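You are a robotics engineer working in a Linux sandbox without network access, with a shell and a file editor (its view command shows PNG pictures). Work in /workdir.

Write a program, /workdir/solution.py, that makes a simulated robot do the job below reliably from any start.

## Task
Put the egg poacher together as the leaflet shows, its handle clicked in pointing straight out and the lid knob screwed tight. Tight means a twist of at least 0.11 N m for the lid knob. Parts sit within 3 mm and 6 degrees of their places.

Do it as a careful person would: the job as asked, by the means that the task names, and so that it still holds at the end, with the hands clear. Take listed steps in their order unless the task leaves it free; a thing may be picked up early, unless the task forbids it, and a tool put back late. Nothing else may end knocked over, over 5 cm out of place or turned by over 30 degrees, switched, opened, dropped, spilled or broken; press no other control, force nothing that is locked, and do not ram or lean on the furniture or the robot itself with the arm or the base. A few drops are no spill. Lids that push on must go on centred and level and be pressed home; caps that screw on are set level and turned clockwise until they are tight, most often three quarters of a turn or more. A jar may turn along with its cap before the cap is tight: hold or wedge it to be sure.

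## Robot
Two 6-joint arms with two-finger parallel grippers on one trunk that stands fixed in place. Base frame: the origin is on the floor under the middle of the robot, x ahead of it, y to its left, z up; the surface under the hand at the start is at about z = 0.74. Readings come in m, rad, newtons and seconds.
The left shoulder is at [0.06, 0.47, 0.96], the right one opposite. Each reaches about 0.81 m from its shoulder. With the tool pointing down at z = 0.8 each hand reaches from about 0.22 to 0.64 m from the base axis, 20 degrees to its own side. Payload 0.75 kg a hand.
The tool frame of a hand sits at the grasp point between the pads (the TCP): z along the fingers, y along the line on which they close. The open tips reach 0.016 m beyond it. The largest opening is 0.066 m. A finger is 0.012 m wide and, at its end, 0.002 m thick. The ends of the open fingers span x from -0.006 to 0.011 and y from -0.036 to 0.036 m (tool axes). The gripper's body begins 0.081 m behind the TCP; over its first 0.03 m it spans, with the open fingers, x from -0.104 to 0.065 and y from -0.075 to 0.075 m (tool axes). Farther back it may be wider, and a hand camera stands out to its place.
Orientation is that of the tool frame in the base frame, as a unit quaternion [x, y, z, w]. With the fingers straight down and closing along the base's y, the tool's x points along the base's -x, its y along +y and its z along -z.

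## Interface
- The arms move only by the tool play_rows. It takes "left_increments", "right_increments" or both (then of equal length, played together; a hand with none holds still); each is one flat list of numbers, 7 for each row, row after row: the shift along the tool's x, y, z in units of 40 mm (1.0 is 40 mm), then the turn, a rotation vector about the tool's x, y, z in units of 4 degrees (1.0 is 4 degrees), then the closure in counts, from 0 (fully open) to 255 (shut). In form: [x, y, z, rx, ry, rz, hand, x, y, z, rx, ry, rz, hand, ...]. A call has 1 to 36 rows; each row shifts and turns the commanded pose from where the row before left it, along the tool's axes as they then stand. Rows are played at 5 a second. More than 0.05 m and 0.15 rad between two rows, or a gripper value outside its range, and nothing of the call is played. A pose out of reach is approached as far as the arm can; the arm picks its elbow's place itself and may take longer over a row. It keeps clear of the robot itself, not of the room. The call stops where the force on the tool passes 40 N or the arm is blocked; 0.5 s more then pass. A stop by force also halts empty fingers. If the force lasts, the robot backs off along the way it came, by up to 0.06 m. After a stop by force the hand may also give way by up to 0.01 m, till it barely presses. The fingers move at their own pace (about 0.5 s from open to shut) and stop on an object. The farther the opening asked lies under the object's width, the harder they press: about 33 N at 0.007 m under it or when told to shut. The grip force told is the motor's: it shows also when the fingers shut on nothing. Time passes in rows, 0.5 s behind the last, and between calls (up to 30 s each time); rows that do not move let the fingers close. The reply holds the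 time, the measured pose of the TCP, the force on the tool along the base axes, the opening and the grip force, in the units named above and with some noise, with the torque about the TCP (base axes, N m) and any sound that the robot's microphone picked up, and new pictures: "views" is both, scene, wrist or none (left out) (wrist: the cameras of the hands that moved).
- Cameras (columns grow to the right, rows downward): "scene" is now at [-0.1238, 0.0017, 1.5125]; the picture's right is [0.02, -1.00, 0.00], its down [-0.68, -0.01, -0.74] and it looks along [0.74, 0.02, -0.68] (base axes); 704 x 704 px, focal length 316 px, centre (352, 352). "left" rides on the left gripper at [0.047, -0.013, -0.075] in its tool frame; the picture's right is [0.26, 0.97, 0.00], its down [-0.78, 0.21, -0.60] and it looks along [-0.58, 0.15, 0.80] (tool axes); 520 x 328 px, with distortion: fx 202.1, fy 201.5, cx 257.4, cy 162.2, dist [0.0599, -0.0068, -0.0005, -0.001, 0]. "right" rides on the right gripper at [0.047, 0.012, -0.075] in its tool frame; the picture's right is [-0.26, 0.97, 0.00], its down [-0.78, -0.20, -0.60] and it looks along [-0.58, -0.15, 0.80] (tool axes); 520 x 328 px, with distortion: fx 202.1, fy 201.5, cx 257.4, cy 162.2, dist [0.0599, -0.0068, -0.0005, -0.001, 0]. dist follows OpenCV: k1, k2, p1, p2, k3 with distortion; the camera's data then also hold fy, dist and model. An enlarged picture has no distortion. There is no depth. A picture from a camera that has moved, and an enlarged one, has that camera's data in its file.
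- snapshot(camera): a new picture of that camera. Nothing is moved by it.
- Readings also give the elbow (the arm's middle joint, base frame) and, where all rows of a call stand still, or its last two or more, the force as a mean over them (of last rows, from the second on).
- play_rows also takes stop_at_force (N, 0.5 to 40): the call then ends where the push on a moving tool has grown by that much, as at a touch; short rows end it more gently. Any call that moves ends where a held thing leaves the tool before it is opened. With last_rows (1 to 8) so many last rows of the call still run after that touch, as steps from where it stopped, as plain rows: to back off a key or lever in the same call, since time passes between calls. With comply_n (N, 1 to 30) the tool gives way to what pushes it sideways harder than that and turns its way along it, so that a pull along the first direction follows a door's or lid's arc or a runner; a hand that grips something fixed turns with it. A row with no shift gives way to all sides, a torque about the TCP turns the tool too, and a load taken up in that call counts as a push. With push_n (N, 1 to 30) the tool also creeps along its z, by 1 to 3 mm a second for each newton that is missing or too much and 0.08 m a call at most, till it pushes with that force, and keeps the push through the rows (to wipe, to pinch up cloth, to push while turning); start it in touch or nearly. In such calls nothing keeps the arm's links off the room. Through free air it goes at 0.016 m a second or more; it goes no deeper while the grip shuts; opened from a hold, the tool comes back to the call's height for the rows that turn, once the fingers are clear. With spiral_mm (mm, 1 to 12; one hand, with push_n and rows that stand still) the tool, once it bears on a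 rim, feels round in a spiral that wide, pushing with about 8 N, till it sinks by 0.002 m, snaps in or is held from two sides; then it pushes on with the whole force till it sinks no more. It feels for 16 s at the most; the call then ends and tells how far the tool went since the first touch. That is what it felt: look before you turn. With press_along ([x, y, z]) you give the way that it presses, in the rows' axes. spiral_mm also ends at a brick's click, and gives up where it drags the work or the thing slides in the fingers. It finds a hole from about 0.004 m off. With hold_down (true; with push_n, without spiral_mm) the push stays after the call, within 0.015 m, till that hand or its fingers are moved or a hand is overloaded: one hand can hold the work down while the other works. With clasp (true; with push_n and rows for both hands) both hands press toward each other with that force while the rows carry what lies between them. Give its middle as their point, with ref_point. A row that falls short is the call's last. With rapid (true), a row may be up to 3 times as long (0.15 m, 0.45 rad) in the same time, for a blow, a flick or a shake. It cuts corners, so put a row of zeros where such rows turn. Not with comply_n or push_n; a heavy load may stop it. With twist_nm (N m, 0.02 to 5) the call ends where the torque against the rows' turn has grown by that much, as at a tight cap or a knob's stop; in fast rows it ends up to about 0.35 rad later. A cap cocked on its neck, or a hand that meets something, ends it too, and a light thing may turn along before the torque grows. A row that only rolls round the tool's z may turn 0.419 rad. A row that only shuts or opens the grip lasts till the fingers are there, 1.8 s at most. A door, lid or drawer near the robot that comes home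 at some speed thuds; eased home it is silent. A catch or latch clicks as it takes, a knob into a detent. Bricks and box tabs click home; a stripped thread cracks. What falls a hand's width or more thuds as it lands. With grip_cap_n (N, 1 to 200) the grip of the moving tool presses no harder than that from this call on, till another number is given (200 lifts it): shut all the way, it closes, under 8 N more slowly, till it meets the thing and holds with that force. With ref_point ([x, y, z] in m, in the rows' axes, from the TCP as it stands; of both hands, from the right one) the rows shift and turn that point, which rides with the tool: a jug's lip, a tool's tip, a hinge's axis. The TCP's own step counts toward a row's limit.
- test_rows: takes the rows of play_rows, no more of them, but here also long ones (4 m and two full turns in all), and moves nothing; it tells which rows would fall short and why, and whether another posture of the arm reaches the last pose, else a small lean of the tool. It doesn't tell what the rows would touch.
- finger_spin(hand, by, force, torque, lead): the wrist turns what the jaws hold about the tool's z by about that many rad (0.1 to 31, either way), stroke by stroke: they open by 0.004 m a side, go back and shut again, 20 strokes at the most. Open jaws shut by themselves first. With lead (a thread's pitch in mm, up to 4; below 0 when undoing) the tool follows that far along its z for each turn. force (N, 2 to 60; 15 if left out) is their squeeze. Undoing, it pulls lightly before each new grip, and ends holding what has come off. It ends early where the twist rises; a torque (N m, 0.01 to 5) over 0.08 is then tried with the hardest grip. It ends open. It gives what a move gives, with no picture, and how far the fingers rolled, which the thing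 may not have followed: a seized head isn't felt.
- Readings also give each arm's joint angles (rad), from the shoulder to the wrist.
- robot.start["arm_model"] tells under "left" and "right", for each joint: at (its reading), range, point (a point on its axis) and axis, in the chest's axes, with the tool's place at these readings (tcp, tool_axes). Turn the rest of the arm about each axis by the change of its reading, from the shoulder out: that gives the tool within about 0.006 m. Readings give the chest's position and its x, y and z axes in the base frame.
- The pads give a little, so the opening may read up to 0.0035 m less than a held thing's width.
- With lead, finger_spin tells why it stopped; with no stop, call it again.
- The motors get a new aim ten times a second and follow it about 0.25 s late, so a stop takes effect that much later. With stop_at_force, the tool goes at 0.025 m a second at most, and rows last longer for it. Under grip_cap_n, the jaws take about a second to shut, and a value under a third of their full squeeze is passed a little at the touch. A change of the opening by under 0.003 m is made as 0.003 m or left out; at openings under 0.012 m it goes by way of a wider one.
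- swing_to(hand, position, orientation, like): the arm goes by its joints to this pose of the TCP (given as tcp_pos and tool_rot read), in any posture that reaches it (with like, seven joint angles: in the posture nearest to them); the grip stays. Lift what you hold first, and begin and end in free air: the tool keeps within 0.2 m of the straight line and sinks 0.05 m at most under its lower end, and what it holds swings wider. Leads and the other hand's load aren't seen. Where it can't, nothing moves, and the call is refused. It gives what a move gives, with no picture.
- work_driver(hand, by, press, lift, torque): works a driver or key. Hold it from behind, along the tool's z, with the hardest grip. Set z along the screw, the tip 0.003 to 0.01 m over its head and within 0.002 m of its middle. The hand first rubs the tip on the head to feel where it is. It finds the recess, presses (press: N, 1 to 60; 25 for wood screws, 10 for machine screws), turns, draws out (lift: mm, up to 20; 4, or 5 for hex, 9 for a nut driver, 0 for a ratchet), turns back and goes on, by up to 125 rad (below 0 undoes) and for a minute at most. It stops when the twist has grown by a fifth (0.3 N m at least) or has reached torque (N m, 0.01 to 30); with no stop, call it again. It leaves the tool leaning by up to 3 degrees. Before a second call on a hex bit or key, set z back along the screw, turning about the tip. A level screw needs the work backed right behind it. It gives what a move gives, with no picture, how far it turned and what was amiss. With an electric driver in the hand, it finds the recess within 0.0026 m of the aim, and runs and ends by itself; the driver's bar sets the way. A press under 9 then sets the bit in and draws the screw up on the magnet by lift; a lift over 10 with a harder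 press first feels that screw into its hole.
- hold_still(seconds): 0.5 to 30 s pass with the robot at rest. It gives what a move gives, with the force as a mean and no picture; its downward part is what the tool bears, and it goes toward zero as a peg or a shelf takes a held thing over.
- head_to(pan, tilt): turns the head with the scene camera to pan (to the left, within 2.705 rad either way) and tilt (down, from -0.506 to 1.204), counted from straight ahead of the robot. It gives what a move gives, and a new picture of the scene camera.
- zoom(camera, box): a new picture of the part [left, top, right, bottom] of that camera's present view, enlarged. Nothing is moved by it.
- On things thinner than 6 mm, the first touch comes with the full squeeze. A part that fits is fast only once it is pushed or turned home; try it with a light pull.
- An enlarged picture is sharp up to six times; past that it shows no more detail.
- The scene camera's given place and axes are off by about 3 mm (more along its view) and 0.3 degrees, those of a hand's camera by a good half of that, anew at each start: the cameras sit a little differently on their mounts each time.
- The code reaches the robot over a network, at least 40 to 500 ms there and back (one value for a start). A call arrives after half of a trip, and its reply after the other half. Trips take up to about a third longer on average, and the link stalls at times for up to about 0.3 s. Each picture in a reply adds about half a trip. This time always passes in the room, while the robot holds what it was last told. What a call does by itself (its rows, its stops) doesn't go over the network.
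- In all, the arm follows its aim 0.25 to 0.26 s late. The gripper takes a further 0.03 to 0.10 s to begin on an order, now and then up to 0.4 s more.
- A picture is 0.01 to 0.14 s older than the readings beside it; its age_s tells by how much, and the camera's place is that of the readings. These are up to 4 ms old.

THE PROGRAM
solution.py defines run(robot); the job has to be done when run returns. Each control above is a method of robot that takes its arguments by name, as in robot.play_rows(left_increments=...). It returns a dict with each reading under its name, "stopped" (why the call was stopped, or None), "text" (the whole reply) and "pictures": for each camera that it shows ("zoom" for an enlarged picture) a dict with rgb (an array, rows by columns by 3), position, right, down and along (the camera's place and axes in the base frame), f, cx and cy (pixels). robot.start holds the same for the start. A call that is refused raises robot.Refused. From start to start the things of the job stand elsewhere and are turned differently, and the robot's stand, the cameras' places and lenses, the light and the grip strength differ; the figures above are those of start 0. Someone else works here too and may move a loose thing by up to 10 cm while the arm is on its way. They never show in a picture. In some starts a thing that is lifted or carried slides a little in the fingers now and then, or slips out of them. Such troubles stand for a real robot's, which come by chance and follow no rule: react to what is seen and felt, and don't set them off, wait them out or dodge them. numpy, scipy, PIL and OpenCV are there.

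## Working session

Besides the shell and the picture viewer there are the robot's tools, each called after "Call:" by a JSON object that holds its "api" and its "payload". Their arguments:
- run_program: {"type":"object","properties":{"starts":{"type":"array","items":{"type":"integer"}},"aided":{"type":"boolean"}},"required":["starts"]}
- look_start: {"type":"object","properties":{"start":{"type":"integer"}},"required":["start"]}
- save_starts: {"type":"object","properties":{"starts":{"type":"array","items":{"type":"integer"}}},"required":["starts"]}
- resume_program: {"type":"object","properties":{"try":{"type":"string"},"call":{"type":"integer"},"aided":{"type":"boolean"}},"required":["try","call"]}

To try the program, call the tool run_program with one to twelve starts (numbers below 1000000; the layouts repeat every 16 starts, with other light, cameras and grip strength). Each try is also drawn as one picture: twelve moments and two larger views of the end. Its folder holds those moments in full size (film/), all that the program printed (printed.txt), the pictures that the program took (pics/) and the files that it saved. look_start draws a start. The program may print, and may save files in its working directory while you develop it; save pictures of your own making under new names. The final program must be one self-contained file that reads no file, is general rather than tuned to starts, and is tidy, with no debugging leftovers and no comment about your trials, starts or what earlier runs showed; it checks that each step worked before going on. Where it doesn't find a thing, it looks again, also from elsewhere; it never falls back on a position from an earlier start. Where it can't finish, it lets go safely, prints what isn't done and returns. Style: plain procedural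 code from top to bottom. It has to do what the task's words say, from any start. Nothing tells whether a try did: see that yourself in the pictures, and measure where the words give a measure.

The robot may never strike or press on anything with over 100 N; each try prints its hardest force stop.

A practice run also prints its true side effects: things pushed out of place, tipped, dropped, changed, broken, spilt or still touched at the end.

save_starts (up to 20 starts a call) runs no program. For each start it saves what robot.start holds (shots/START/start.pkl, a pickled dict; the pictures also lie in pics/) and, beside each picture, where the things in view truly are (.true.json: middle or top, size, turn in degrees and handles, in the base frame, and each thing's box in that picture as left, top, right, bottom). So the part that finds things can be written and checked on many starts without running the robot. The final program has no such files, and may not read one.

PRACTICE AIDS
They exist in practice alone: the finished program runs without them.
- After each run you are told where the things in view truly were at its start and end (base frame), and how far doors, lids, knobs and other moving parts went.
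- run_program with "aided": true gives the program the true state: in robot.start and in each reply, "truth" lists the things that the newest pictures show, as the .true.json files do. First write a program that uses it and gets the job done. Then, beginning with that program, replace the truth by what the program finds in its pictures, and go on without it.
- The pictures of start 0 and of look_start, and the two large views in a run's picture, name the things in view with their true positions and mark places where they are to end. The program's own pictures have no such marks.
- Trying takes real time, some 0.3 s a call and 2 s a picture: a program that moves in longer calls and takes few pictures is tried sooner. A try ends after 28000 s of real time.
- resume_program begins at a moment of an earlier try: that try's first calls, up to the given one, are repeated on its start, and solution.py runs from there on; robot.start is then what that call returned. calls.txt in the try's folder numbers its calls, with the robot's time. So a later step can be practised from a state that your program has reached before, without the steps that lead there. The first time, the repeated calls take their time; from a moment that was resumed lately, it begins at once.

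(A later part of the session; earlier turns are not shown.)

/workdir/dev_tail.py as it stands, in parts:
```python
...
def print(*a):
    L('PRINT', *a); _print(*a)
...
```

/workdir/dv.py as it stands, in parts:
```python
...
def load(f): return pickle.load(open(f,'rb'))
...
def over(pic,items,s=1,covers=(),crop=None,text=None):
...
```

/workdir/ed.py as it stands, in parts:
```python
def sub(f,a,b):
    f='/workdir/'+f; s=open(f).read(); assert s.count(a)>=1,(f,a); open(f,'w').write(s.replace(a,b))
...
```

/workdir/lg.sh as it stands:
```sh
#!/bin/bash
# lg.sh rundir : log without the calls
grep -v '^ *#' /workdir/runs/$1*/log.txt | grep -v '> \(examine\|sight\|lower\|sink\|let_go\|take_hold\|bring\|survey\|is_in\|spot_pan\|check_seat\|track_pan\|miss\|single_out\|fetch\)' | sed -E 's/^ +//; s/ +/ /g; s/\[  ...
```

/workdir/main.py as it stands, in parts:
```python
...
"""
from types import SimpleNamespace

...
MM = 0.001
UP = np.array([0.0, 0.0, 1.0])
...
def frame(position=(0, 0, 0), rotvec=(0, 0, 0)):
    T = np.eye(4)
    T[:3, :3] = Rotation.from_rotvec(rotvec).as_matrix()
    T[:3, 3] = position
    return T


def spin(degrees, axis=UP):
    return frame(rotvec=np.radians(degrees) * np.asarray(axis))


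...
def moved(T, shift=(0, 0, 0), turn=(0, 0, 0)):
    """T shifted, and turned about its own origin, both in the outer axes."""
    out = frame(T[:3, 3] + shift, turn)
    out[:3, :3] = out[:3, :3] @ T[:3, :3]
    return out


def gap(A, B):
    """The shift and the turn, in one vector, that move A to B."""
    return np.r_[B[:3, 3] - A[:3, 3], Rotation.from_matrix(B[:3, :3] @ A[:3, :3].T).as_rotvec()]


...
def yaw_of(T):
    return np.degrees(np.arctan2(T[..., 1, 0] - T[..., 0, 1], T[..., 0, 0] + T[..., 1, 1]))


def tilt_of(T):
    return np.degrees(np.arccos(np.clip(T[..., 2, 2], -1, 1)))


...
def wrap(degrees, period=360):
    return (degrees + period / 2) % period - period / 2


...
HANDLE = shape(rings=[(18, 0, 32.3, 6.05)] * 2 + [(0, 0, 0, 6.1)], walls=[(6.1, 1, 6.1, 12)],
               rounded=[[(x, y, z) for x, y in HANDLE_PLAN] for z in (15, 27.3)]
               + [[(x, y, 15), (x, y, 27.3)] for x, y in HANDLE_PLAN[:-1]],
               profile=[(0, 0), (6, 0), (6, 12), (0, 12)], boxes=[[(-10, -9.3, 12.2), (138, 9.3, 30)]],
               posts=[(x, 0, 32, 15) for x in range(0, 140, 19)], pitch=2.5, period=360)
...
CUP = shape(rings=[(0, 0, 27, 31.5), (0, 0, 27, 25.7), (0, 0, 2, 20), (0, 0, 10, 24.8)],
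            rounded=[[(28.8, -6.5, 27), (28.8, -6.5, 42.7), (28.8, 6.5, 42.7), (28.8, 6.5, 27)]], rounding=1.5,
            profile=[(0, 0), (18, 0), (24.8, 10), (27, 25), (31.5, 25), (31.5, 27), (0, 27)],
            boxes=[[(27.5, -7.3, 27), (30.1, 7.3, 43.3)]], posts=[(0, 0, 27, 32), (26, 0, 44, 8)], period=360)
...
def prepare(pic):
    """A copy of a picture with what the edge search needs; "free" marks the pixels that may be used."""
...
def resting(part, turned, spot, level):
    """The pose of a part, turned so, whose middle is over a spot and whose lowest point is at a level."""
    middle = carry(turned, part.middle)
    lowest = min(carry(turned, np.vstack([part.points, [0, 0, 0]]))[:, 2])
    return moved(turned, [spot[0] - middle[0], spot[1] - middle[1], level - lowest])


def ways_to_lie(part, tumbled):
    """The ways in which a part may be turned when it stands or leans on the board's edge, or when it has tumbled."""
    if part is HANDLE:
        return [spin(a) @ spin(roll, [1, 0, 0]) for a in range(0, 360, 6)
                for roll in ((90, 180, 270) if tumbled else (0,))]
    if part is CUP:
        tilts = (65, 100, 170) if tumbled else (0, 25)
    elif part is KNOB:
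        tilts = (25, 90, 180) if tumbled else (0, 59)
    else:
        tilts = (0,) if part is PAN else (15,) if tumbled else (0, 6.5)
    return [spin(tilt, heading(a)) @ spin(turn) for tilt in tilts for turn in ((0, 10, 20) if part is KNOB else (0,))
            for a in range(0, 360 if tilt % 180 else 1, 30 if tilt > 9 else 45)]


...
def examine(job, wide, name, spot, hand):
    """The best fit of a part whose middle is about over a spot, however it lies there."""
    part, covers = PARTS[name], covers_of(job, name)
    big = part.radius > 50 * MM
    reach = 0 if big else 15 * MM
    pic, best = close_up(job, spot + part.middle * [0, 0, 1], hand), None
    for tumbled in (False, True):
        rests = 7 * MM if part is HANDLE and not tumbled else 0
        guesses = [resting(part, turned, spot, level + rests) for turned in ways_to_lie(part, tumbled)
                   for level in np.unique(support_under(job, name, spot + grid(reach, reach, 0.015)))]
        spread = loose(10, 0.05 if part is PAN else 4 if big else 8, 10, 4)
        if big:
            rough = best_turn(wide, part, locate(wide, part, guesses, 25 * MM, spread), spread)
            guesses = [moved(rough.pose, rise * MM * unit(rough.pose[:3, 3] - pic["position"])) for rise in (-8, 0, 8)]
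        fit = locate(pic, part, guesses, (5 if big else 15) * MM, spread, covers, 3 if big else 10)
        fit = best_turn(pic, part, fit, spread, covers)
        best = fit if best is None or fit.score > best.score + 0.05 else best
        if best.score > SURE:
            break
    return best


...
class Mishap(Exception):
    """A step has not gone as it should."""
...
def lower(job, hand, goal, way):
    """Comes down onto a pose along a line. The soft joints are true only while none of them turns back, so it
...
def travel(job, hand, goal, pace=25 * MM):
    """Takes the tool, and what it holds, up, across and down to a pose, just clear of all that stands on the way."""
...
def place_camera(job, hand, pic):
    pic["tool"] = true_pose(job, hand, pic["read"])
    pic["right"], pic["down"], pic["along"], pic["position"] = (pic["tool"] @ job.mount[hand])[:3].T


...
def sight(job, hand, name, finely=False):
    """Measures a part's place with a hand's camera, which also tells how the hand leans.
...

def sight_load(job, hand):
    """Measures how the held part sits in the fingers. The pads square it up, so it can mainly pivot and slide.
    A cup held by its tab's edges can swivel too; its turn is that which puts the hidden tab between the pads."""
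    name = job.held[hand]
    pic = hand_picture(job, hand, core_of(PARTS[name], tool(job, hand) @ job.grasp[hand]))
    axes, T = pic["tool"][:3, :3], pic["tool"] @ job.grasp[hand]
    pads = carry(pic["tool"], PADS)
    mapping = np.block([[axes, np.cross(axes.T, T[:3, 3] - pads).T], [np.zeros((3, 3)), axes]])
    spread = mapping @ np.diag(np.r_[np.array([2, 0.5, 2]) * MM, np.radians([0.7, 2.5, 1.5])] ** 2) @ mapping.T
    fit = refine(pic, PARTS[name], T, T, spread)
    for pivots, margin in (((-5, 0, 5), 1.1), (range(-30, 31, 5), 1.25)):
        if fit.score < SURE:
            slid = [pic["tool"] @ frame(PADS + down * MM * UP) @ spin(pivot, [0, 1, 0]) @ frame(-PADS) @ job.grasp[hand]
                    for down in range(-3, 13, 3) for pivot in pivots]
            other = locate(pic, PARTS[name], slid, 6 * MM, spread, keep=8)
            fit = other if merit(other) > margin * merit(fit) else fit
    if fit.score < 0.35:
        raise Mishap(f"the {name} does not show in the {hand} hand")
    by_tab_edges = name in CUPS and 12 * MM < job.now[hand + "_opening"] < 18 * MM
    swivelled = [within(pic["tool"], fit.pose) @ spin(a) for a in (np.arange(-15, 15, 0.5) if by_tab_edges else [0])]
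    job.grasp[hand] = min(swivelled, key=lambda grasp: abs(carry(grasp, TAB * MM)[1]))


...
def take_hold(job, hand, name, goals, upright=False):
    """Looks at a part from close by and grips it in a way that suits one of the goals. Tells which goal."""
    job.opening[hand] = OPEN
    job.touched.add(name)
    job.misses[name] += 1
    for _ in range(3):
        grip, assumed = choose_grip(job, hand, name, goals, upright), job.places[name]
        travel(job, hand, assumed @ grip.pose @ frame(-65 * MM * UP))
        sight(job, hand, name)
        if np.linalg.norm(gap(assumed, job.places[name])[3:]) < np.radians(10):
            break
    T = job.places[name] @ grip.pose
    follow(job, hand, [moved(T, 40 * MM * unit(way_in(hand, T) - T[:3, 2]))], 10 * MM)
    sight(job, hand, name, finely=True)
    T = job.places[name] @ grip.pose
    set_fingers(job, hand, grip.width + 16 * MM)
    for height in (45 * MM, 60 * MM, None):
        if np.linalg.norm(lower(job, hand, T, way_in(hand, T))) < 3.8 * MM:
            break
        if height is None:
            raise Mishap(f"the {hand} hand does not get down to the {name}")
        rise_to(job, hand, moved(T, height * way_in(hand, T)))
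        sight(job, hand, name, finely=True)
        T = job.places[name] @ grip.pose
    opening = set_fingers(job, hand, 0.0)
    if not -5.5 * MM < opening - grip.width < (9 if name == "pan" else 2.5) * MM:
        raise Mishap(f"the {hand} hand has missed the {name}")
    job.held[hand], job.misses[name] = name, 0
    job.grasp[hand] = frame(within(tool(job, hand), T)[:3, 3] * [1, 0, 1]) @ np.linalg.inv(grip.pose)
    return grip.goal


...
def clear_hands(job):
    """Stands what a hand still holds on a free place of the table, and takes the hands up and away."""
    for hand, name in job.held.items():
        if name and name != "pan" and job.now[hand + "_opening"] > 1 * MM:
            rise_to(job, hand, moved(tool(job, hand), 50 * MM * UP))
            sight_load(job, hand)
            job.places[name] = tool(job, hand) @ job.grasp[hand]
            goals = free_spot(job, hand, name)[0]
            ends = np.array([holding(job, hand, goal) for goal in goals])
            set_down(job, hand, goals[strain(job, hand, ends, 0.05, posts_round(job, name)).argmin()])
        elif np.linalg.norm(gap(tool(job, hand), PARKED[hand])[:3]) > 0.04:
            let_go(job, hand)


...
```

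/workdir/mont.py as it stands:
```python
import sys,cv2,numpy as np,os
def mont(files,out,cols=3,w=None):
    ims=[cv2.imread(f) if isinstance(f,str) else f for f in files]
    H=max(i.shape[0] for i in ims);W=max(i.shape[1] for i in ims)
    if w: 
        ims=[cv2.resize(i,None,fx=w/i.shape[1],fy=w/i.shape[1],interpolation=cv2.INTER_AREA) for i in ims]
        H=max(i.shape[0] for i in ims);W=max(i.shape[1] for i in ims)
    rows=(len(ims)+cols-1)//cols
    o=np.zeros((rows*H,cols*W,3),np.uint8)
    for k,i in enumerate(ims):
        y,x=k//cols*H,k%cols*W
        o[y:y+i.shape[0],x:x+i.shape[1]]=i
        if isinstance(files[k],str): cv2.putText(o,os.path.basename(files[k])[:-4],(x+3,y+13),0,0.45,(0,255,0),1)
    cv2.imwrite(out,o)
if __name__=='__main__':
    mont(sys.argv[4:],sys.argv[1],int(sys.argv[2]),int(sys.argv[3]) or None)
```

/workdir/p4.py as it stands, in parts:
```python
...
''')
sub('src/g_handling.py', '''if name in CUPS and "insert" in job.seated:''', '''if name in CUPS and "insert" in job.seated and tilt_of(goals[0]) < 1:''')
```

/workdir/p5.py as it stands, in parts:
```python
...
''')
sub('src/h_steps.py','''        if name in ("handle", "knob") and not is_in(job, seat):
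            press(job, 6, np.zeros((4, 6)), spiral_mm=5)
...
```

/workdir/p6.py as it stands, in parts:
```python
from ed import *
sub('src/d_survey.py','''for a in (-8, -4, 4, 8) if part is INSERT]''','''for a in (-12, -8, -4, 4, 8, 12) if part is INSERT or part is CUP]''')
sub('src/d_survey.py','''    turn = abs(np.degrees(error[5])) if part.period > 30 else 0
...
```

```bash
cd /workdir && ./lg.sh 027_start42 130 | grep -n -B6 -A28 "does not show" | cut -c1-150; echo; ./lg.sh 027_start40 150 | grep -A22 -m1 "left the tool"
```

```text
128-065_see_insert score 0.73 [502.8 -208.8 793.2] yaw -171.0 moved [-0.2 0.1 0.] [0. 0. 0.1] lean [-1.6 2.9]
129-066_see_cup2 score 0.84 [297.2 -37.8 738.4] yaw -37.9 moved [1.6 -9.3 -6.2] [0. 0. -20.1] lean [-1.6 2.9]
130-067_see_cup2 score 0.80 [295.7 -37.4 738.2] yaw -42.6 moved [-1.4 0.4 -0.2] [0. 0. -4.7] lean [-1.7 2.9]
131-068_see_cup2 score 0.73 [295.3 -36.7 738.1] yaw -41.7 moved [-0.4 0.7 -0.2] [0. 0. 0.9] lean [-1.8 3.]
132-short [-0.6 -0.7 -0.2]
133-069_load_cup2 score 0.26 grasp changed [0. 0. 0.] [0. 0. 0.]
134:PRINT Mishap: the cup 2 does not show in the right hand
135-> clear_hands
136-STATE 372 real 644s
137-single pan 0.69 [-1.2 -0.9 0. 0.]
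138-pan [508.8 -198. 761.4] yaw -85.3 0.63 
139-single insert 0.82 [-0.2 0.1 -0. -0.2]
140-070_sits_cup3 score 0.89 True [-0.3 0. -0. 0.2 -0.1 1.7]
141-071_exam_cup2 score 0.46 [257.2 57.8 780.5] yaw -11.3 ax [-12. 8.3] 0.46
142-> find_from_elsewhere cup 2
143-072_exam_cup2 score 0.47 [257. 46.6 746.6] yaw -1.5 ax [-14.6 -20.7] 0.48
144-073_exam_cup2 score 0.47 [494.6 -118.1 787.4] yaw 27.5 ax [-25.6 62.5] 0.48
145-074_exam_cup2 score 0.69 [348.3 154.8 758.2] yaw 57.0 ax [70.3 3.1] 0.69
146-075_exam_cup2 score 0.59 [800.6 -252.5 747.2] yaw 124.7 ax [-12.7 19.9] 0.58
147-076_exam_cup2 score 0.65 [390.9 -158.1 776.] yaw -42.5 ax [-71.9 -2.7] 0.65
148-077_exam_cup2 score 0.58 [243.4 60.5 740.7] yaw 2.2 ax [3.2 0.6] 0.59
149-PRINT Mishap: the cup 2 is not to be seen
150-> clear_hands
151-STATE 398 real 695s
152-single pan 0.68 [-1.3 -0.7 0. 0.]
153-pan [508.8 -197.9 761.4] yaw -85.3 0.62 
154-single insert 0.82 [0.1 -0.1 -0. -0.]
155-078_sits_cup3 score 0.89 True [-0.3 0.1 -0.1 0.3 -0.1 1.7]
156-079_exam_cup2 score 0.46 [257. 58. 780.6] yaw -8.6 ax [-11.7 7.9] 0.45
157-> find_from_elsewhere cup 2
158-080_exam_cup2 score 0.48 [254.9 52.8 746.9] yaw -75.1 ax [-11.3 -23.9] 0.49
159-081_exam_cup2 score 0.44 [485.6 -120.1 787.8] yaw -81.8 ax [-29.8 57.6] 0.43
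160-082_exam_cup2 score 0.72 [348.8 150.8 758.3] yaw 148.0 ax [70.4 3.] 0.72
161-083_exam_cup2 score 0.56 [800.3 -251.5 747.8] yaw 106.2 ax [-12.5 18.2] 0.56
162-084_exam_cup2 score 0.50 [405.1 -456.7 790.] yaw 60.4 ax [79.6 3.1] 0.51

PRINT Mishap: the right hand was stopped: stopped in row 5 (right hand): the held thing left the tool; the commanded pose is now the measured one
> clear_hands
STATE 138 real 269s
027_exam_pan score 0.68 [458. -130.2 749.9] yaw -92.9 0.68
028_exam_handle score 0.80 [421.3 -277.9 752.1] yaw -89.2 ax [-0.4 0.1] 0.80
> shift handle 
029_see_handle score 0.88 [420.7 -270.1 759.9] yaw -91.3 moved [-0.6 7.8 7.8] [0. 0. -2.1] lean [-0.9 -1.3]
030_see_handle score 0.66 [419.3 -270.7 760.6] yaw -89.5 moved [-1.4 -0.7 0.7] [0. 0. 1.8] lean [-0.9 -1.3]
short [2. 0.8 -0.5]
031_load_handle score 0.79 grasp changed [-1. 0.1 -0.4] [-0.3 -0.6 2.1]
> set_down right [576.3 -218.4 752.] yaw -15.0 ax [0. 0.]
032_load_handle score 0.86 grasp changed [-0.2 0.1 0.1] [-0.1 -0.3 -0.2]
short [0. -0.5 -0.6]
STATE 175 real 319s
033_exam_pan score 0.68 [458.3 -130.4 749.4] yaw -92.9 0.68
034_exam_handle score 0.71 [579. -231.4 790.9] yaw -66.3 ax [-4.9 -6.2] 0.71
> shift handle
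035_see_handle score 0.00 [579. -231.4 790.9] yaw -66.3 ax [-4.9 -6.2] moved [0. 0. 0.] [0. 0. 0.] lean [-0.9 -1.3]
PRINT Mishap: the handle is not where it was
> clear_hands
STATE 186 real 338s
036_exam_pan score 0.69 [458. -130.2 749.9] yaw -92.9 0.69
037_exam_handle score 0.72 [578.7 -231.3 791.2] yaw -71.2 ax [-5.3 -6.1] 0.72
```

```bash
cd /workdir && ./lg.sh 027_start40 150 | grep -A42 -m1 "left the tool" | tail -21; ./lg.sh 027_start42 130 | sed -n '163,215p' | grep -v "single\|sits\|^pan"; python3 mont.py /tmp/m.png 3 520 runs/027_start40/d/{028,034,035,038,040}_*.jpg runs/027_start42/d/{068,069,071,077}_*.jpg
```

```text
037_exam_handle score 0.72 [578.7 -231.3 791.2] yaw -71.2 ax [-5.3 -6.1] 0.72
> shift handle
038_see_handle score 0.00 [578.7 -231.3 791.2] yaw -71.2 ax [-5.3 -6.1] moved [0. 0. 0.] [0. 0. 0.] lean [-0.9 -1.3]
PRINT Mishap: the handle is not where it was
> clear_hands
STATE 196 real 357s
039_exam_pan score 0.69 [458. -130.2 749.9] yaw -92.9 0.69
> find_from_elsewhere handle
040_exam_handle score 0.36 [509.8 -195. 808.8] yaw 87.2 ax [-1.9 -0.6] 0.36
041_exam_handle score 0.78 [578.1 -233.7 793.1] yaw -125.4 ax [-6.5 -2.5] 0.77
042_exam_handle score 0.86 [574.5 -227.3 751.] yaw -12.6 ax [2.4 2.3] 0.86
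> click_in_handle
> put_on handle
043_see_pan score 0.71 [463.8 -126.3 752.6] yaw -94.7 moved [5.8 3.9 2.7] [0. 0. -1.7] lean [-0. -1.3]
044_see_pan score 0.73 [464. -126.5 752.6] yaw -94.7 moved [0.3 -0.2 -0.] [0. 0. 0.] lean [-0. -1.5]
045_see_handle score 0.83 [577.8 -226.7 753.9] yaw -11.9 moved [3.3 0.6 2.9] [0. 0. 0.7] lean [-0. -1.5]
046_see_handle score 0.74 [577.9 -226.8 753.2] yaw -11.7 moved [0.1 -0.1 -0.7] [0. 0. 0.2] lean [-0. -1.5]
short [-0.8 -0.9 -3.1]
047_load_handle score 0.76 grasp changed [-1.6 0.1 -0.8] [0.1 -1. -0.1]
048_spot_pan score 0.67 0.67 [0. -0. -0.]
049_load_handle score 0.83 grasp changed [-2.5 -0.2 -1.] [-0.1 -4.1 0.3]
085_exam_cup2 score 0.73 [391.4 -158.7 775.6] yaw 26.1 ax [-71.9 -2.8] 0.72
086_exam_cup2 score 0.63 [251.7 50. 779.3] yaw -24.2 ax [-14.5 12.6] 0.63
> shift cup 4
087_see_cup4 score 0.88 [424. 176.4 755.5] yaw -141.0 moved [-7.8 -3.9 -0.3] [0. 0. 4.] lean [-0.6 6.2]
088_see_cup4 score 0.83 [424.5 177.9 755.8] yaw -142.6 moved [0.5 1.5 0.3] [0. 0. -1.7] lean [-0.5 6.9]
short [-0.7 1.3 0.5]
089_load_cup4 score 0.81 grasp changed [-0.3 0.3 -0.2] [0. -1.5 -0.5]
> set_down left [322. -4. 740.] yaw -150.0 ax [0. 0.]
090_load_cup4 score 0.80 grasp changed [-0.1 0. 0.1] [0. -0.2 -0.2]
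short [0. -0.9 0.1]
STATE 453 real 785s
092_exam_cup4 score 0.83 [327.3 -3.9 745.4] yaw -150.1 ax [-0.5 0.1] 0.83
> put_on cup 4
093_see_insert score 0.76 [505. -207.3 793.8] yaw -171.4 moved [-2.3 -8.9 -9.9] [0. 0. 2.6] lean [-1.6 3.5]
094_see_insert score 0.74 [504.9 -207.2 793.9] yaw -171.3 moved [-0. 0.1 0.1] [0. 0. 0.1] lean [-1.7 3.5]
095_see_cup4 score 0.90 [330.2 -10.5 738.7] yaw -149.2 moved [2.8 -6.6 -6.7] [0. 0. 0.9] lean [-1.7 3.5]
096_see_cup4 score 0.88 [329.4 -11. 738.7] yaw -149.6 moved [-0.8 -0.4 -0.] [0. 0. -0.4] lean [-1.8 3.5]
short [0.2 2. 0.2]
097_load_cup4 score 0.85 grasp changed [-2.2 0. -0.1] [0. 0.4 -0.]
098_spot_pan score 0.51 0.63 [-0.1 0. 0.]
099_load_cup4 score 0.84 grasp changed [0.1 -0. 0.2] [0. 0.1 -0.]
short [-0.4 0.3 1.]
100_load_cup4 score 0.88 grasp changed [-0. -0. -0.5] [0.2 -0.2 0.2]
off seat False [-1.1 3. 12.8 0.9 0.4 0.3]
101_spot_pan score 0.45 0.51 [-0.1 -0.1 0.]
miss [-2.7 -2. 0.] 
102_spot_pan score 0.49 0.62 [-0.2 -0.1 0.]
103_load_cup4 score 0.85 grasp changed [-0.1 -0. 0.5] [-0.1 -0. 0.1]
short [1.1 -0. -0.9]
off seat True [-0.2 4.9 0.4 0.4 0.8 0.1]
STATE 529 real 931s
> shift cup 1
106_see_cup1 score 0.91 [338.1 279.9 742.] yaw 91.4 moved [-6.4 -4.1 -3.] [0. 0. -0.8] lean [-0.2 6.9]
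107_see_cup1 score 0.87 [338.6 282.6 742.3] yaw 91.4 moved [0.6 2.7 0.2] [0. 0. 0.] lean [0.1 7.5]
short [-0.9 0.5 0.9]
108_load_cup1 score 0.84 grasp changed [-2.7 0.4 -0.2] [0.1 -0.7 0.1]
> set_down left [322. -4. 740.] yaw 75.0 ax [0. 0.]
109_load_cup1 score 0.83 grasp changed [-0.1 -0. 0.1] [0.1 -0.2 0.]
short [-0.7 0.3 0.6]
STATE 565 real 983s
```

View /tmp/m.png

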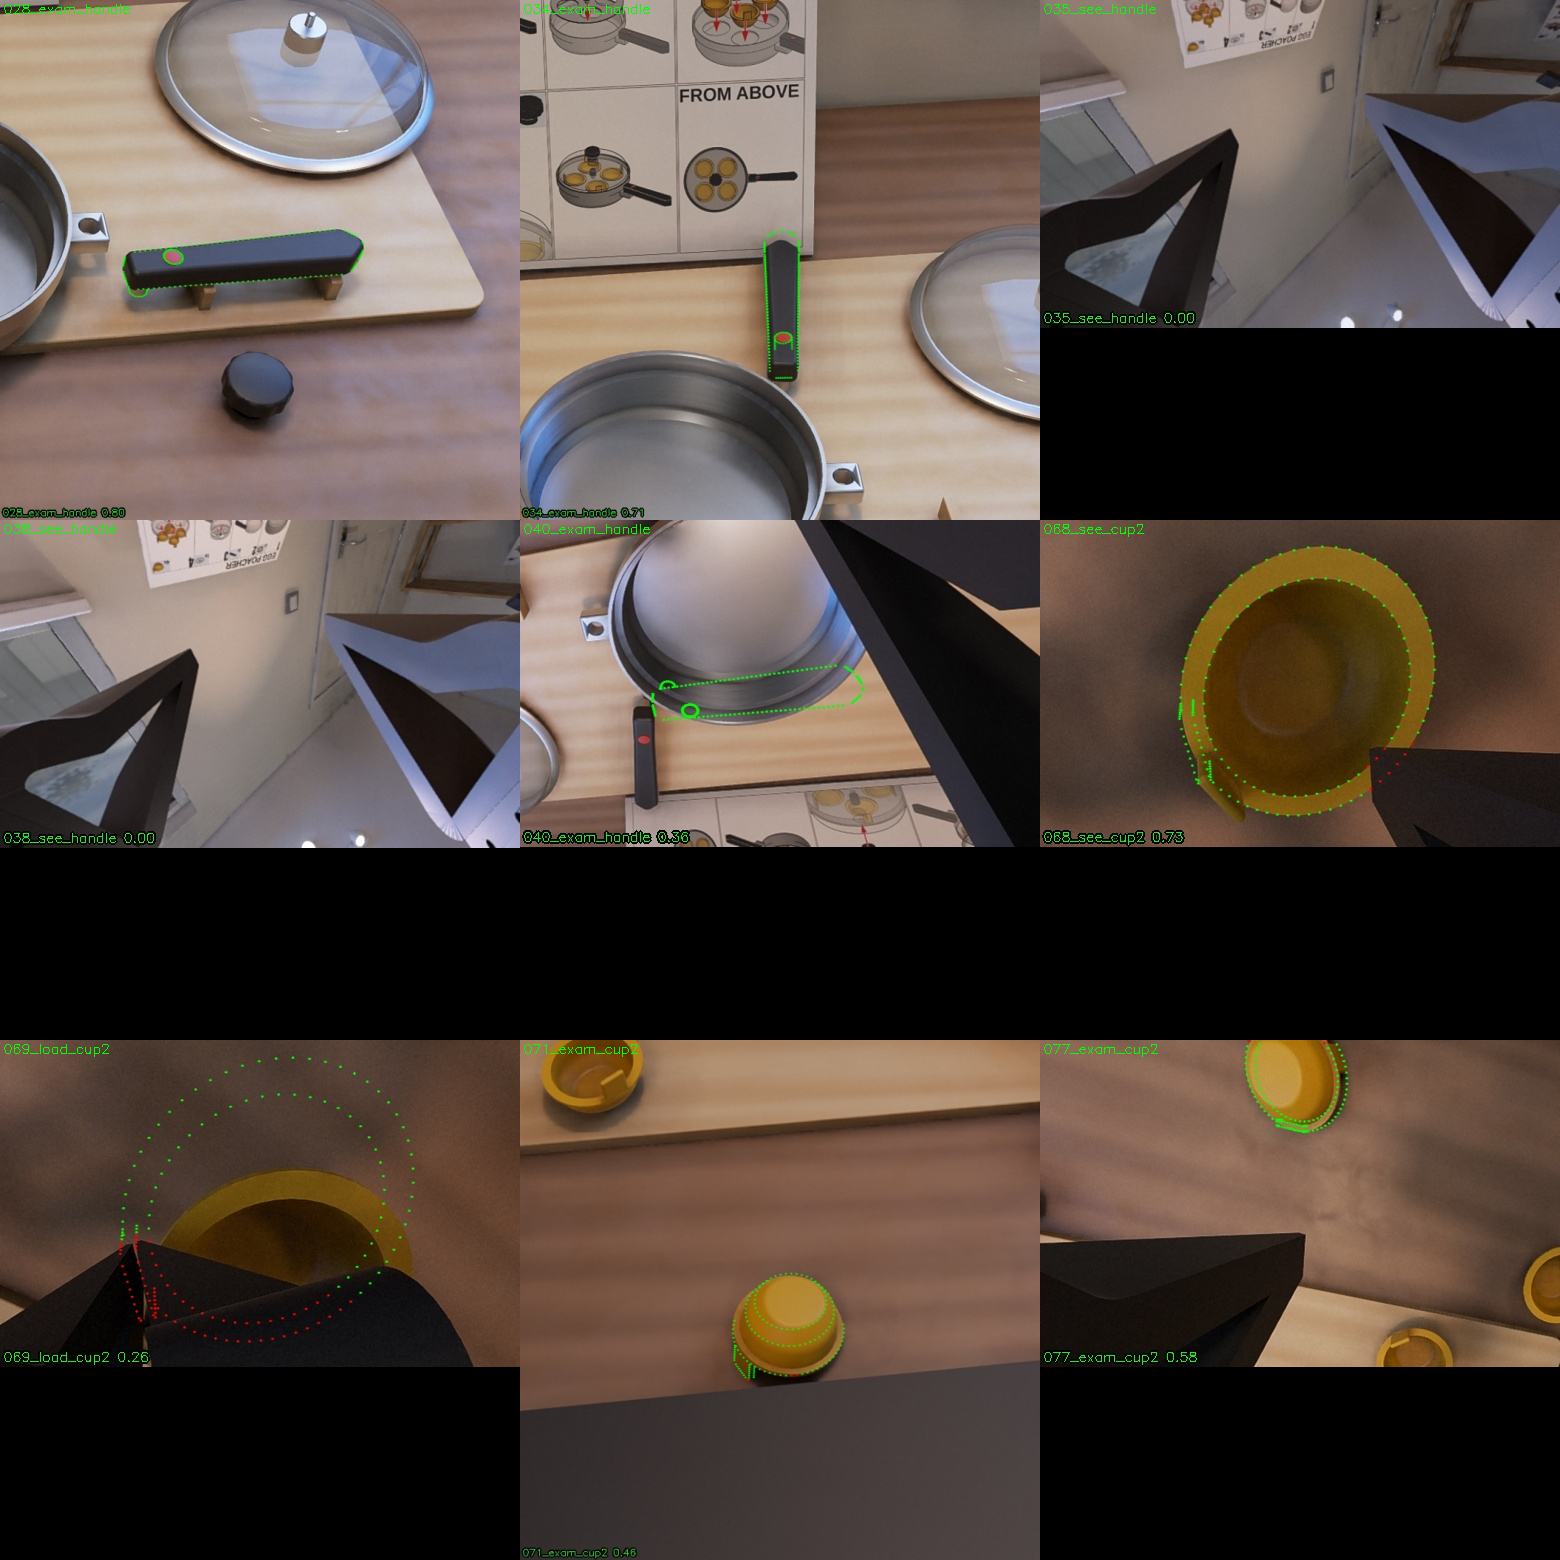

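```bash
cd /workdir && c() { sed -E 's/^ +//; s/ +/ /g; s/\[ /[/g; s/ \]/]/g; s/ t[0-9]+//; s/d\///' | cut -c1-165; }; awk '/068_see_cup2/{p=1} p{print} /STATE 372/{exit}' runs/027_start42/log.txt | c | tail -16; echo ....; ./lg.sh 027_start42 130 | sed -n '216,330p' | grep -v "single\|sits\|^pan\|spot_pan\|see_insert\|cup1" | head -48; echo; awk '/034_exam_handle/{p=1} p{print} /STATE 186/{exit}' runs/027_start40/log.txt | c
```

```text
#364 play r n2 d[-0. 0.2 -2.5] g181 -> [319.2 -53. 786.1] yaw 50.2 ax [-1. 3.1] F[-0.6 -1. 1.8] M[-0.06 -0.04 0.] op 18.9 
#365 play r n2 d[0.1 -0.1 -2.5] g181 -> [318.9 -53.6 784.4] yaw 50.2 ax [-0.9 3.1] F[0.6 -0.5 2.7] M[-0.2 0.04 0.02] op 18.9 
short [-0.6 -0.7 -0.2]
#366 play r n4 d[0. 0. 0.] g255 -> [319.5 -52.7 783.7] yaw 50.2 ax [-0.7 2.8] F[0.8 1.4 3.8] M[-0.14 0.1 0.] op 0.5 
#367 play r n5 d[2.8 4.4 34.8] g255 -> [318.5 -55.5 801.5] yaw 50.1 ax [0.4 4.6] F[0.6 0.1 -4.3] M[0.1 -0.08 0.01] op 0.8 
#368 play r n6 d[-2. -1.7 42.1] g255 -> [319.2 -53.8 846.6] yaw 49.5 ax [-1.3 2.4] F[4. 6.4 -1.8] M[0.15 -0.15 0.02] op 0.8 
> sight_load right
069_load_cup2 score 0.26 grasp changed [0. 0. 0.] [0. 0. 0.]
PRINT Mishap: the cup 2 does not show in the right hand
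> clear_hands
> let_go right
#370 play r n2 d[0. 0. 5.] g255 -> [318.2 -55.8 850.8] yaw 49.5 ax [-1. 2.8] F[2.4 3.3 -3.6] M[0.11 -0.11 0.03] op 0.8 
#371 play r n4 d[0. 0. 0.] g190 -> [318.3 -55.8 851.6] yaw 49.5 ax [-1. 2.8] F[1.8 3.5 -3.3] M[0.15 -0.06 -0.02] op 16.7 
#372 play r n9 d[3.6 5.9 64.7] g190 -> [320.4 -51.7 912.5] yaw 49.2 ax [-1.2 2.7] F[0.8 0.5 -2.8] M[0.16 -0.06 -0.03] op 16.7 
> survey
STATE 372 real 644s
....
> put_on cup 1
short [-0.8 0.6 -0.6]
short [-0.3 -0.1 -0.7]
off seat False [-0.6 -0.9 13.5 0.6 0.4 0.8]
miss [-4. -1. 0.] 
short [-0.5 -0.6 -0.1]
off seat True [0.7 -0.4 1.4 0.2 0.6 0.8]
STATE 641 real 1108s
> shift cup 2
127_see_cup2 score 0.19 [251.7 50. 779.3] yaw -24.2 ax [-14.5 12.6] moved [0. 0. 0.] [0. 0. 0.] lean [0.1 7.5]
PRINT Mishap: the cup 2 is not where it was
> clear_hands
STATE 649 real 1123s
131_exam_cup2 score 0.46 [257.2 58. 780.1] yaw -143.7 ax [-11.2 7.9] 0.46
> find_from_elsewhere cup 2
132_exam_cup2 score 0.64 [249.4 42.7 784.2] yaw 120.2 ax [-7.8 8.8] 0.64
133_exam_cup2 score 0.46 [488.6 -120.3 787.7] yaw -1.6 ax [-28. 59.4] 0.45
134_exam_cup2 score 0.54 [715.6 -63.6 757.9] yaw 13.0 ax [24.9 0.2] 0.54
> shift cup 2
135_see_cup2 score 0.67 [263.5 57.4 782.1] yaw -134.6 ax [-9.1 6.8] moved [14.2 14.7 -2.1] [-13.7 12.2 -80.3] lean [-3.8 1.8]
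136_see_cup2 score 0.60 [253. 49.3 769.1] yaw 73.4 ax [-6. 9.5] moved [-10.5 -8.1 -13.] [16.3 -17.8 108.8] lean [-2.4 2.2]
137_see_cup2 score 0.65 [264.1 55.4 779.4] yaw -46.9 ax [-8.8 7.4] moved [11.1 6.1 10.3] [19.3 -21.9 151.8] lean [-3.2 1.6]
138_see_cup2 score 0.56 [246.4 50.6 768.3] yaw -91.5 ax [-5.5 10.6] moved [-17.7 -4.8 -11.1] [3.2 -3.2 -0.3] lean [-1.8 1.7]
short [-0. 0.2 10.6]
139_see_cup2 score 0.50 [244.6 51.3 772.1] yaw -108.9 ax [-4.2 12.4] moved [-1.8 0.7 3.8] [1.8 -1.3 -0.4] lean [-1.2 1.6]
short [1. 1.1 8.6]
140_see_cup2 score 0.47 [242.5 52.7 771.8] yaw -139.0 ax [-0.8 12.1] moved [-2.1 1.4 -0.3] [-0.3 -3.4 -0.5] lean [-0.9 2.2]
short [0.2 0.8 3.2]
141_load_cup2 score 0.48 grasp changed [-1.3 -0.5 5.5] [0.1 -0. 0.2]
> set_down right [290.8 -33.5 768.1] yaw 60.2 ax [18.4 70.3]
142_load_cup2 score 0.51 grasp changed [-0.5 -1.1 3.7] [-0.1 0. -0.4]
short [-0.3 -1. 0.5]
STATE 719 real 1230s
146_exam_cup2 score 0.84 [288.9 -74. 743.5] yaw 57.1 ax [-0.8 0.1] 0.84
> put_on cup 2
149_see_cup2 score 0.88 [294.3 -79.4 742.6] yaw 62.7 moved [5.5 -5.4 -0.9] [0. 0. 5.6] lean [-1.9 3.9]
150_see_cup2 score 0.88 [294.1 -79.7 742.6] yaw 64.4 moved [-0.3 -0.3 -0.1] [0. 0. 1.7] lean [-2. 4.]
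short [0.5 1. 0.6]
151_load_cup2 score 0.88 grasp changed [-1.7 -0.1 0.3] [0.1 0.1 0.5]
153_load_cup2 score 0.83 grasp changed [-0.1 0. 0.1] [-0. -0.2 -0.]
short [-0.6 -0.8 0.7]
off seat True [4. -0.2 4.9 0.1 0.7 1.8]
STATE 770 real 1335s
> put_on lid
158_see_pan score 0.70 [509.6 -201.5 751.8] yaw -83.5 moved [2.5 -2.6 -9.7] [0. 0. 1.6] lean [-2.6 4.3]
159_see_pan score 0.69 [510.7 -201. 751.2] yaw -84.0 moved [1.1 0.4 -0.6] [0. 0. -0.5] lean [-2.5 4.4]
160_see_lid score 0.76 [692.5 -461.2 750.7] yaw -1.6 ax [6.3 -1.8] moved [-3.8 -1.3 -8.5] [-0.2 0.7 0.2] lean [-2.7 4.4]
161_see_lid score 0.84 [694.2 -462. 748.2] yaw -1.8 ax [5.9 -1.8] moved [1.6 -0.8 -2.6] [0. -0.4 -0.1] lean [-2.5 4.4]

034_exam_handle score 0.71 [579. -231.4 790.9] yaw -66.3 ax [-4.9 -6.2] 0.71
> shift handle
> take_hold right handle 
#181 play r n36 d[160.7 342. -62.2] g0 -> [405.6 -399. 954.9] yaw 51.0 ax [-47.6 -42.3] F[-2.4 1. 2.8] M[-0.05 0.1 0.] op 65.7 right hand out of reach, approached as
#182 play r n16 d[-157. -68.1 -82.3] g0 -> [406.2 -399.3 955.3] yaw 51.0 ax [-47.7 -42.3] F[-2.4 0.4 0.7] M[-0.05 0.05 0.03] op 65.7 right hand out of reach, approac
> sight right handle
035_see_handle score 0.00 [579. -231.4 790.9] yaw -66.3 ax [-4.9 -6.2] moved [0. 0. 0.] [0. 0. 0.] lean [-0.9 -1.3]
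PRINT Mishap: the handle is not where it was
> clear_hands
> let_go right
#184 play r n2 d[0. -0.1 5.] g0 -> [406.8 -398.5 957.5] yaw 50.2 ax [-47.8 -42.2] F[-1.4 -0.1 -6.1] M[0.09 -0.12 0.07] op 65.7 
#185 play r n4 d[0. 0. 0.] g0 -> [407. -398.5 957.8] yaw 50.2 ax [-47.6 -42.3] F[-0.5 -0.6 -5.6] M[0.11 -0.09 0.03] op 65.7 
#186 play r n9 d[-0.7 2.9 67.3] g0 -> [405.4 -396.6 1023.8] yaw 50.8 ax [-47.7 -42.3] F[0.6 -1.2 -4.5] M[0.08 -0.09 0.03] op 65.7 
> survey
STATE 186 real 338s
```

```bash
cd /workdir && grep -h -A4 "left the tool" runs/02[5-7]_start*/log.txt | grep -o "^ *#[0-9]*\|op [-0-9.]*\|left the tool" | tr '\n' ' ' | sed 's/ *#/\n#/g' | awk '{print $3, $4}' | sort | uniq -c | sort -k2,2n | head -20; echo; cat > op.py <<'E'
import re,glob,collections
R=collections.defaultdict(list)
for d in glob.glob('runs/02[5-7]_start*'):
    name=None
    for l in open(d+'/log.txt'):
        if '> take_hold' in l: name=l.split()[3]
        if name and 'n4 d[0. 0. 0.] g255' in l: R[name].append(float(re.search(r'op (\S+)',l)[1])); name=None
for n,v in R.items(): print(n,sorted(collections.Counter(round(x*2)/2 for x in v).items()))
E
python3 op.py; cat > t26.py <<'E'
from dv import *
import main, glob, pickle
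d=pickle.load(open('runs/027_start42/d/066_see_cup2.pkl','rb')); job=SimpleNamespace(**d['job']); pic=prepare(d['pic']); pic['free']=d['pic']['free']
main.hand_picture=lambda *a: pic; y=yaw_of(job.places['cup 2']); place_camera(job,'right',pic)
sight(job,'right','cup 2'); print(y,yaw_of(job.places['cup 2']),yaw_of(d['T']))
cv2.imwrite('/tmp/m.png',np.hstack([cv2.resize(over(pic,[(CUP,X)]),(1040,656))[:450,300:900] for X in (d['T'],job.places['cup 2'])]))
E
python3 t26.py
```

```text
      1  
      8 0.0 
      8 0.0 left
      2 15.9 
      6 16.0 

knob [(39.5, 1), (40.0, 18), (40.5, 27)]
pan [(0.0, 1), (3.0, 2), (3.5, 20), (4.0, 13), (4.5, 10), (10.5, 1)]
handle [(21.0, 1), (21.5, 33), (22.0, 7)]
cup [(0.0, 1), (0.5, 1), (2.0, 76), (2.5, 143), (7.0, 1), (7.5, 1), (8.0, 2), (14.5, 4), (15.0, 23), (47.0, 1)]
insert [(16.5, 30), (17.0, 44)]
lid [(27.0, 20), (27.5, 19)]
-17.780370905031557 -18.950261065153573 -37.86749775653891
```

View /tmp/m.png

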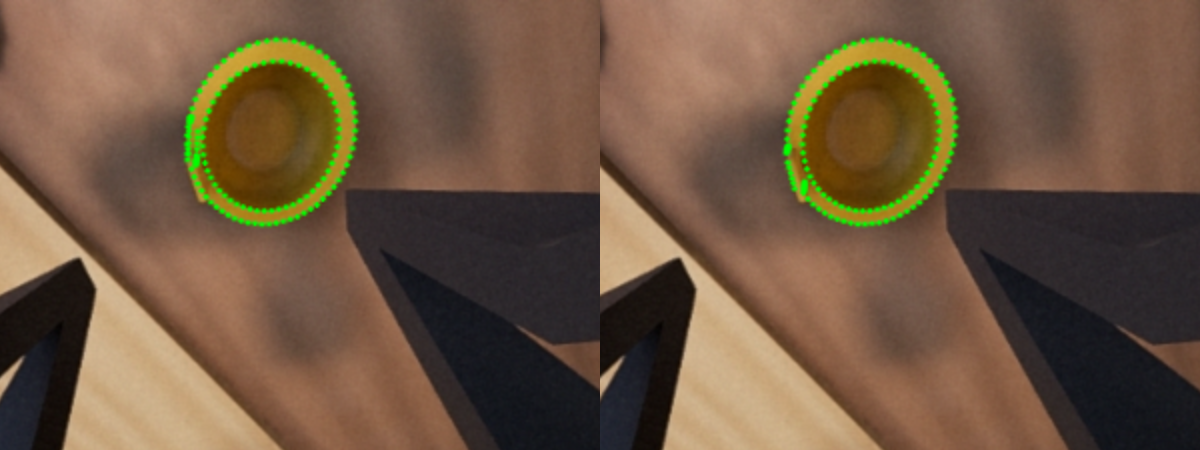

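```bash
cd /workdir && cat > p7.py <<'E'
from ed import *
sub('src/g_handling.py','''    if not -5.5 * MM < opening - grip.width < (9 if name == "pan" else 2.5) * MM:''',
'''    if not max(grip.width - 5.5 * MM, 1.5 * MM) < opening < grip.width + (9 if name == "pan" else 2.5) * MM:''')
sub('src/g_handling.py','''        travel(job, hand, assumed @ grip.pose @ frame(-65 * MM * UP))
''','''        if tilt_of(assumed @ grip.pose) < 110:
            raise Mishap(f"the {name} cannot be taken as it lies")
        travel(job, hand, assumed @ grip.pose @ frame(-65 * MM * UP))
''')
sub('src/g_handling.py','''    sight_load(job, hand)
    lower(job, hand, moved(holding''','''    with suppress(Mishap):
        sight_load(job, hand)
    lower(job, hand, moved(holding''')
sub('src/h_steps.py','''            sight_load(job, hand)
            job.places[name] = tool''','''            job.places[name] = tool''')
sub('src/h_steps.py','''_opening"] > 1 * MM:''','''_opening"] > 0.3 * MM:''')
sub('src/a_poses.py','from types import','from contextlib import suppress\nfrom types import')
sub('src/d_survey.py','''        return [spin(a) @ spin(roll, [1, 0, 0]) for a in range(0, 360, 6)
                for roll in ((90, 180, 270) if tumbled else (0,))]
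''','''        lying = [spin(roll, [1, 0, 0]) for roll in (90, 180, 270)] if tumbled else [np.eye(4), spin(5, [0, 1, 0])]
        return [spin(a) @ way for a in range(0, 360, 6) for way in lying]
''')
sub('src/d_survey.py','''        rests = 7 * MM if part is HANDLE and not tumbled else 0
        guesses = [resting(part, turned, spot, level + rests) for turned in ways_to_lie(part, tumbled)
''','''        rests = 7 * MM if part is HANDLE else 0
        guesses = [resting(part, turned, spot, level + rests * (tilt_of(turned) < 1))
                   for turned in ways_to_lie(part, tumbled)
''')
E
python3 p7.py; python3 build.py; cat > t27.py <<'E'
from dv import *
import main, glob, pickle
from multiprocessing import Pool
def one(f):
    d=pickle.load(open(f,'rb')); job=SimpleNamespace(**d['job']); pic=prepare(d['pic']); pic['free']=d['pic']['free']
    if 'dist' not in pic: return None
    hand=min(('left','right'),key=lambda h:np.linalg.norm(np.array(d['now'][h+'_tcp_pos'])-pic['read'][:3,3])); name='cup '+f[-5]
    main.hand_picture=lambda *a: pic; T0=job.places[name]; place_camera(job,hand,pic)
    try: sight(job,hand,name)
    except Mishap: return f,'mishap'
    a,b=wrap(yaw_of(job.places[name])-yaw_of(T0)),wrap(yaw_of(d['T'])-yaw_of(T0))
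    return f,(round(a,1),round(b,1),np.round(gap(d['T'],job.places[name])[:3]*1000,1))
if __name__=='__main__':
    with Pool(8) as p: R=[r for r in p.map(one,sorted(glob.glob('runs/02[67]*/d/*see_cup*.pkl'))) if r]
    print(len(R))
    for f,r in R:
        if r=='mishap' or abs(r[0])>7 or abs(r[1])>7 or abs(r[2]).max()>3: print(f,r)
E
time python3 t27.py
```

```text
200
runs/026_start16/d/081_see_cup2.pkl (np.float64(-13.3), np.float64(1.2), array([0.2, 0.1, 0.2]))
runs/026_start16/d/089_see_cup1.pkl mishap
runs/026_start17/d/010_see_cup4.pkl (np.float64(-6.3), np.float64(-7.1), array([ 0.3, -0.9, -0.5]))
runs/026_start17/d/077_see_cup2.pkl (np.float64(-10.5), np.float64(-12.1), array([-0.1,  0. ,  0.1]))
runs/026_start17/d/078_see_cup2.pkl (np.float64(-1.0), np.float64(9.2), array([-0.1,  0.1,  0. ]))
runs/026_start19/d/022_see_cup2.pkl (np.float64(6.4), np.float64(11.9), array([-0.1, -0.1, -0. ]))
runs/026_start21/d/010_see_cup4.pkl (np.float64(-20.2), np.float64(-7.5), array([ 1.1, -0. ,  0. ]))
runs/026_start22/d/010_see_cup4.pkl (np.float64(-4.6), np.float64(-10.9), array([-0.7,  0.4,  0.2]))
runs/026_start22/d/011_see_cup4.pkl (np.float64(-0.4), np.float64(-13.7), array([-0.1, -0.5, -0.3]))
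runs/026_start22/d/055_see_cup2.pkl (np.float64(-7.1), np.float64(-5.3), array([ 0. , -0. , -0.1]))
runs/026_start22/d/063_see_cup4.pkl (np.float64(-9.0), np.float64(-0.5), array([ 0.3, -0.1,  0.4]))
runs/026_start22/d/088_see_cup1.pkl (np.float64(8.1), np.float64(5.0), array([-0.6,  0.2,  0.1]))
runs/026_start23/d/010_see_cup4.pkl mishap
runs/026_start24/d/010_see_cup4.pkl (np.float64(-1.5), np.float64(-23.2), array([ 0. , -0.6, -0. ]))
runs/026_start24/d/011_see_cup4.pkl (np.float64(14.1), np.float64(12.4), array([-0.3,  0.2, -0.1]))
runs/026_start24/d/012_see_cup4.pkl (np.float64(-10.9), np.float64(-13.0), array([ 0. , -0.5,  0.1]))
runs/026_start24/d/067_see_cup4.pkl (np.float64(1.9), np.float64(-18.0), array([-0. , -0.1,  0.2]))
runs/026_start24/d/068_see_cup4.pkl (np.float64(19.8), np.float64(22.9), array([ 0.1, -0.1,  0.3]))
runs/026_start25/d/058_see_cup4.pkl (np.float64(-9.6), np.float64(3.7), array([-0.1, -0. ,  0. ]))
runs/026_start25/d/067_see_cup2.pkl (np.float64(-15.3), np.float64(3.1), array([0.2, 0. , 0.3]))
runs/026_start26/d/071_see_cup2.pkl (np.float64(-1.3), np.float64(-9.0), array([ 0. , -0.1,  0.1]))
runs/027_start29/d/064_see_cup4.pkl (np.float64(-7.8), np.float64(-0.5), array([-0.2, -0.3,  0.5]))
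runs/027_start31/d/058_see_cup2.pkl (np.float64(-11.2), np.float64(1.5), array([-0.2, -0.1,  0.3]))
runs/027_start36/d/045_see_cup1.pkl (np.float64(-4.3), np.float64(-15.5), array([1. , 0.1, 0.4]))
runs/027_start38/d/066_see_cup2.pkl mishap
runs/027_start38/d/102_see_cup3.pkl (np.float64(-5.3), np.float64(-8.3), array([-0. , -0. ,  0.1]))
runs/027_start38/d/112_see_cup1.pkl (np.float64(-8.4), np.float64(-2.7), array([ 0. ,  0.1, -0.1]))
runs/027_start39/d/048_see_cup1.pkl mishap
runs/027_start40/d/092_see_cup4.pkl (np.float64(-7.8), np.float64(-9.2), array([ 0. , -0.1,  0.2]))
runs/027_start41/d/061_see_cup2.pkl (np.float64(-7.2), np.float64(-4.8), array([-0. , -0.1,  0.1]))
runs/027_start42/d/066_see_cup2.pkl (np.float64(-1.2), np.float64(-20.1), array([-0., -0., -0.]))
runs/027_start42/d/127_see_cup2.pkl mishap
runs/027_start42/d/135_see_cup2.pkl (np.float64(-118.9), np.float64(105.2), array([-0.2, -0.3, -0.2]))
runs/027_start42/d/136_see_cup2.pkl (np.float64(-154.9), np.float64(-152.0), array([-0.2,  0.1, -0. ]))
runs/027_start42/d/137_see_cup2.pkl (np.float64(-107.9), np.float64(-120.2), array([-0.3,  0.2, -0.3]))
runs/027_start43/d/010_see_cup4.pkl mishap
runs/027_start43/d/068_see_cup4.pkl (np.float64(0.6), np.float64(-7.8), array([-0.1, -0. ,  0.1]))
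real	1m17.900s
user	2m27.966s
sys	0m5.638s
```

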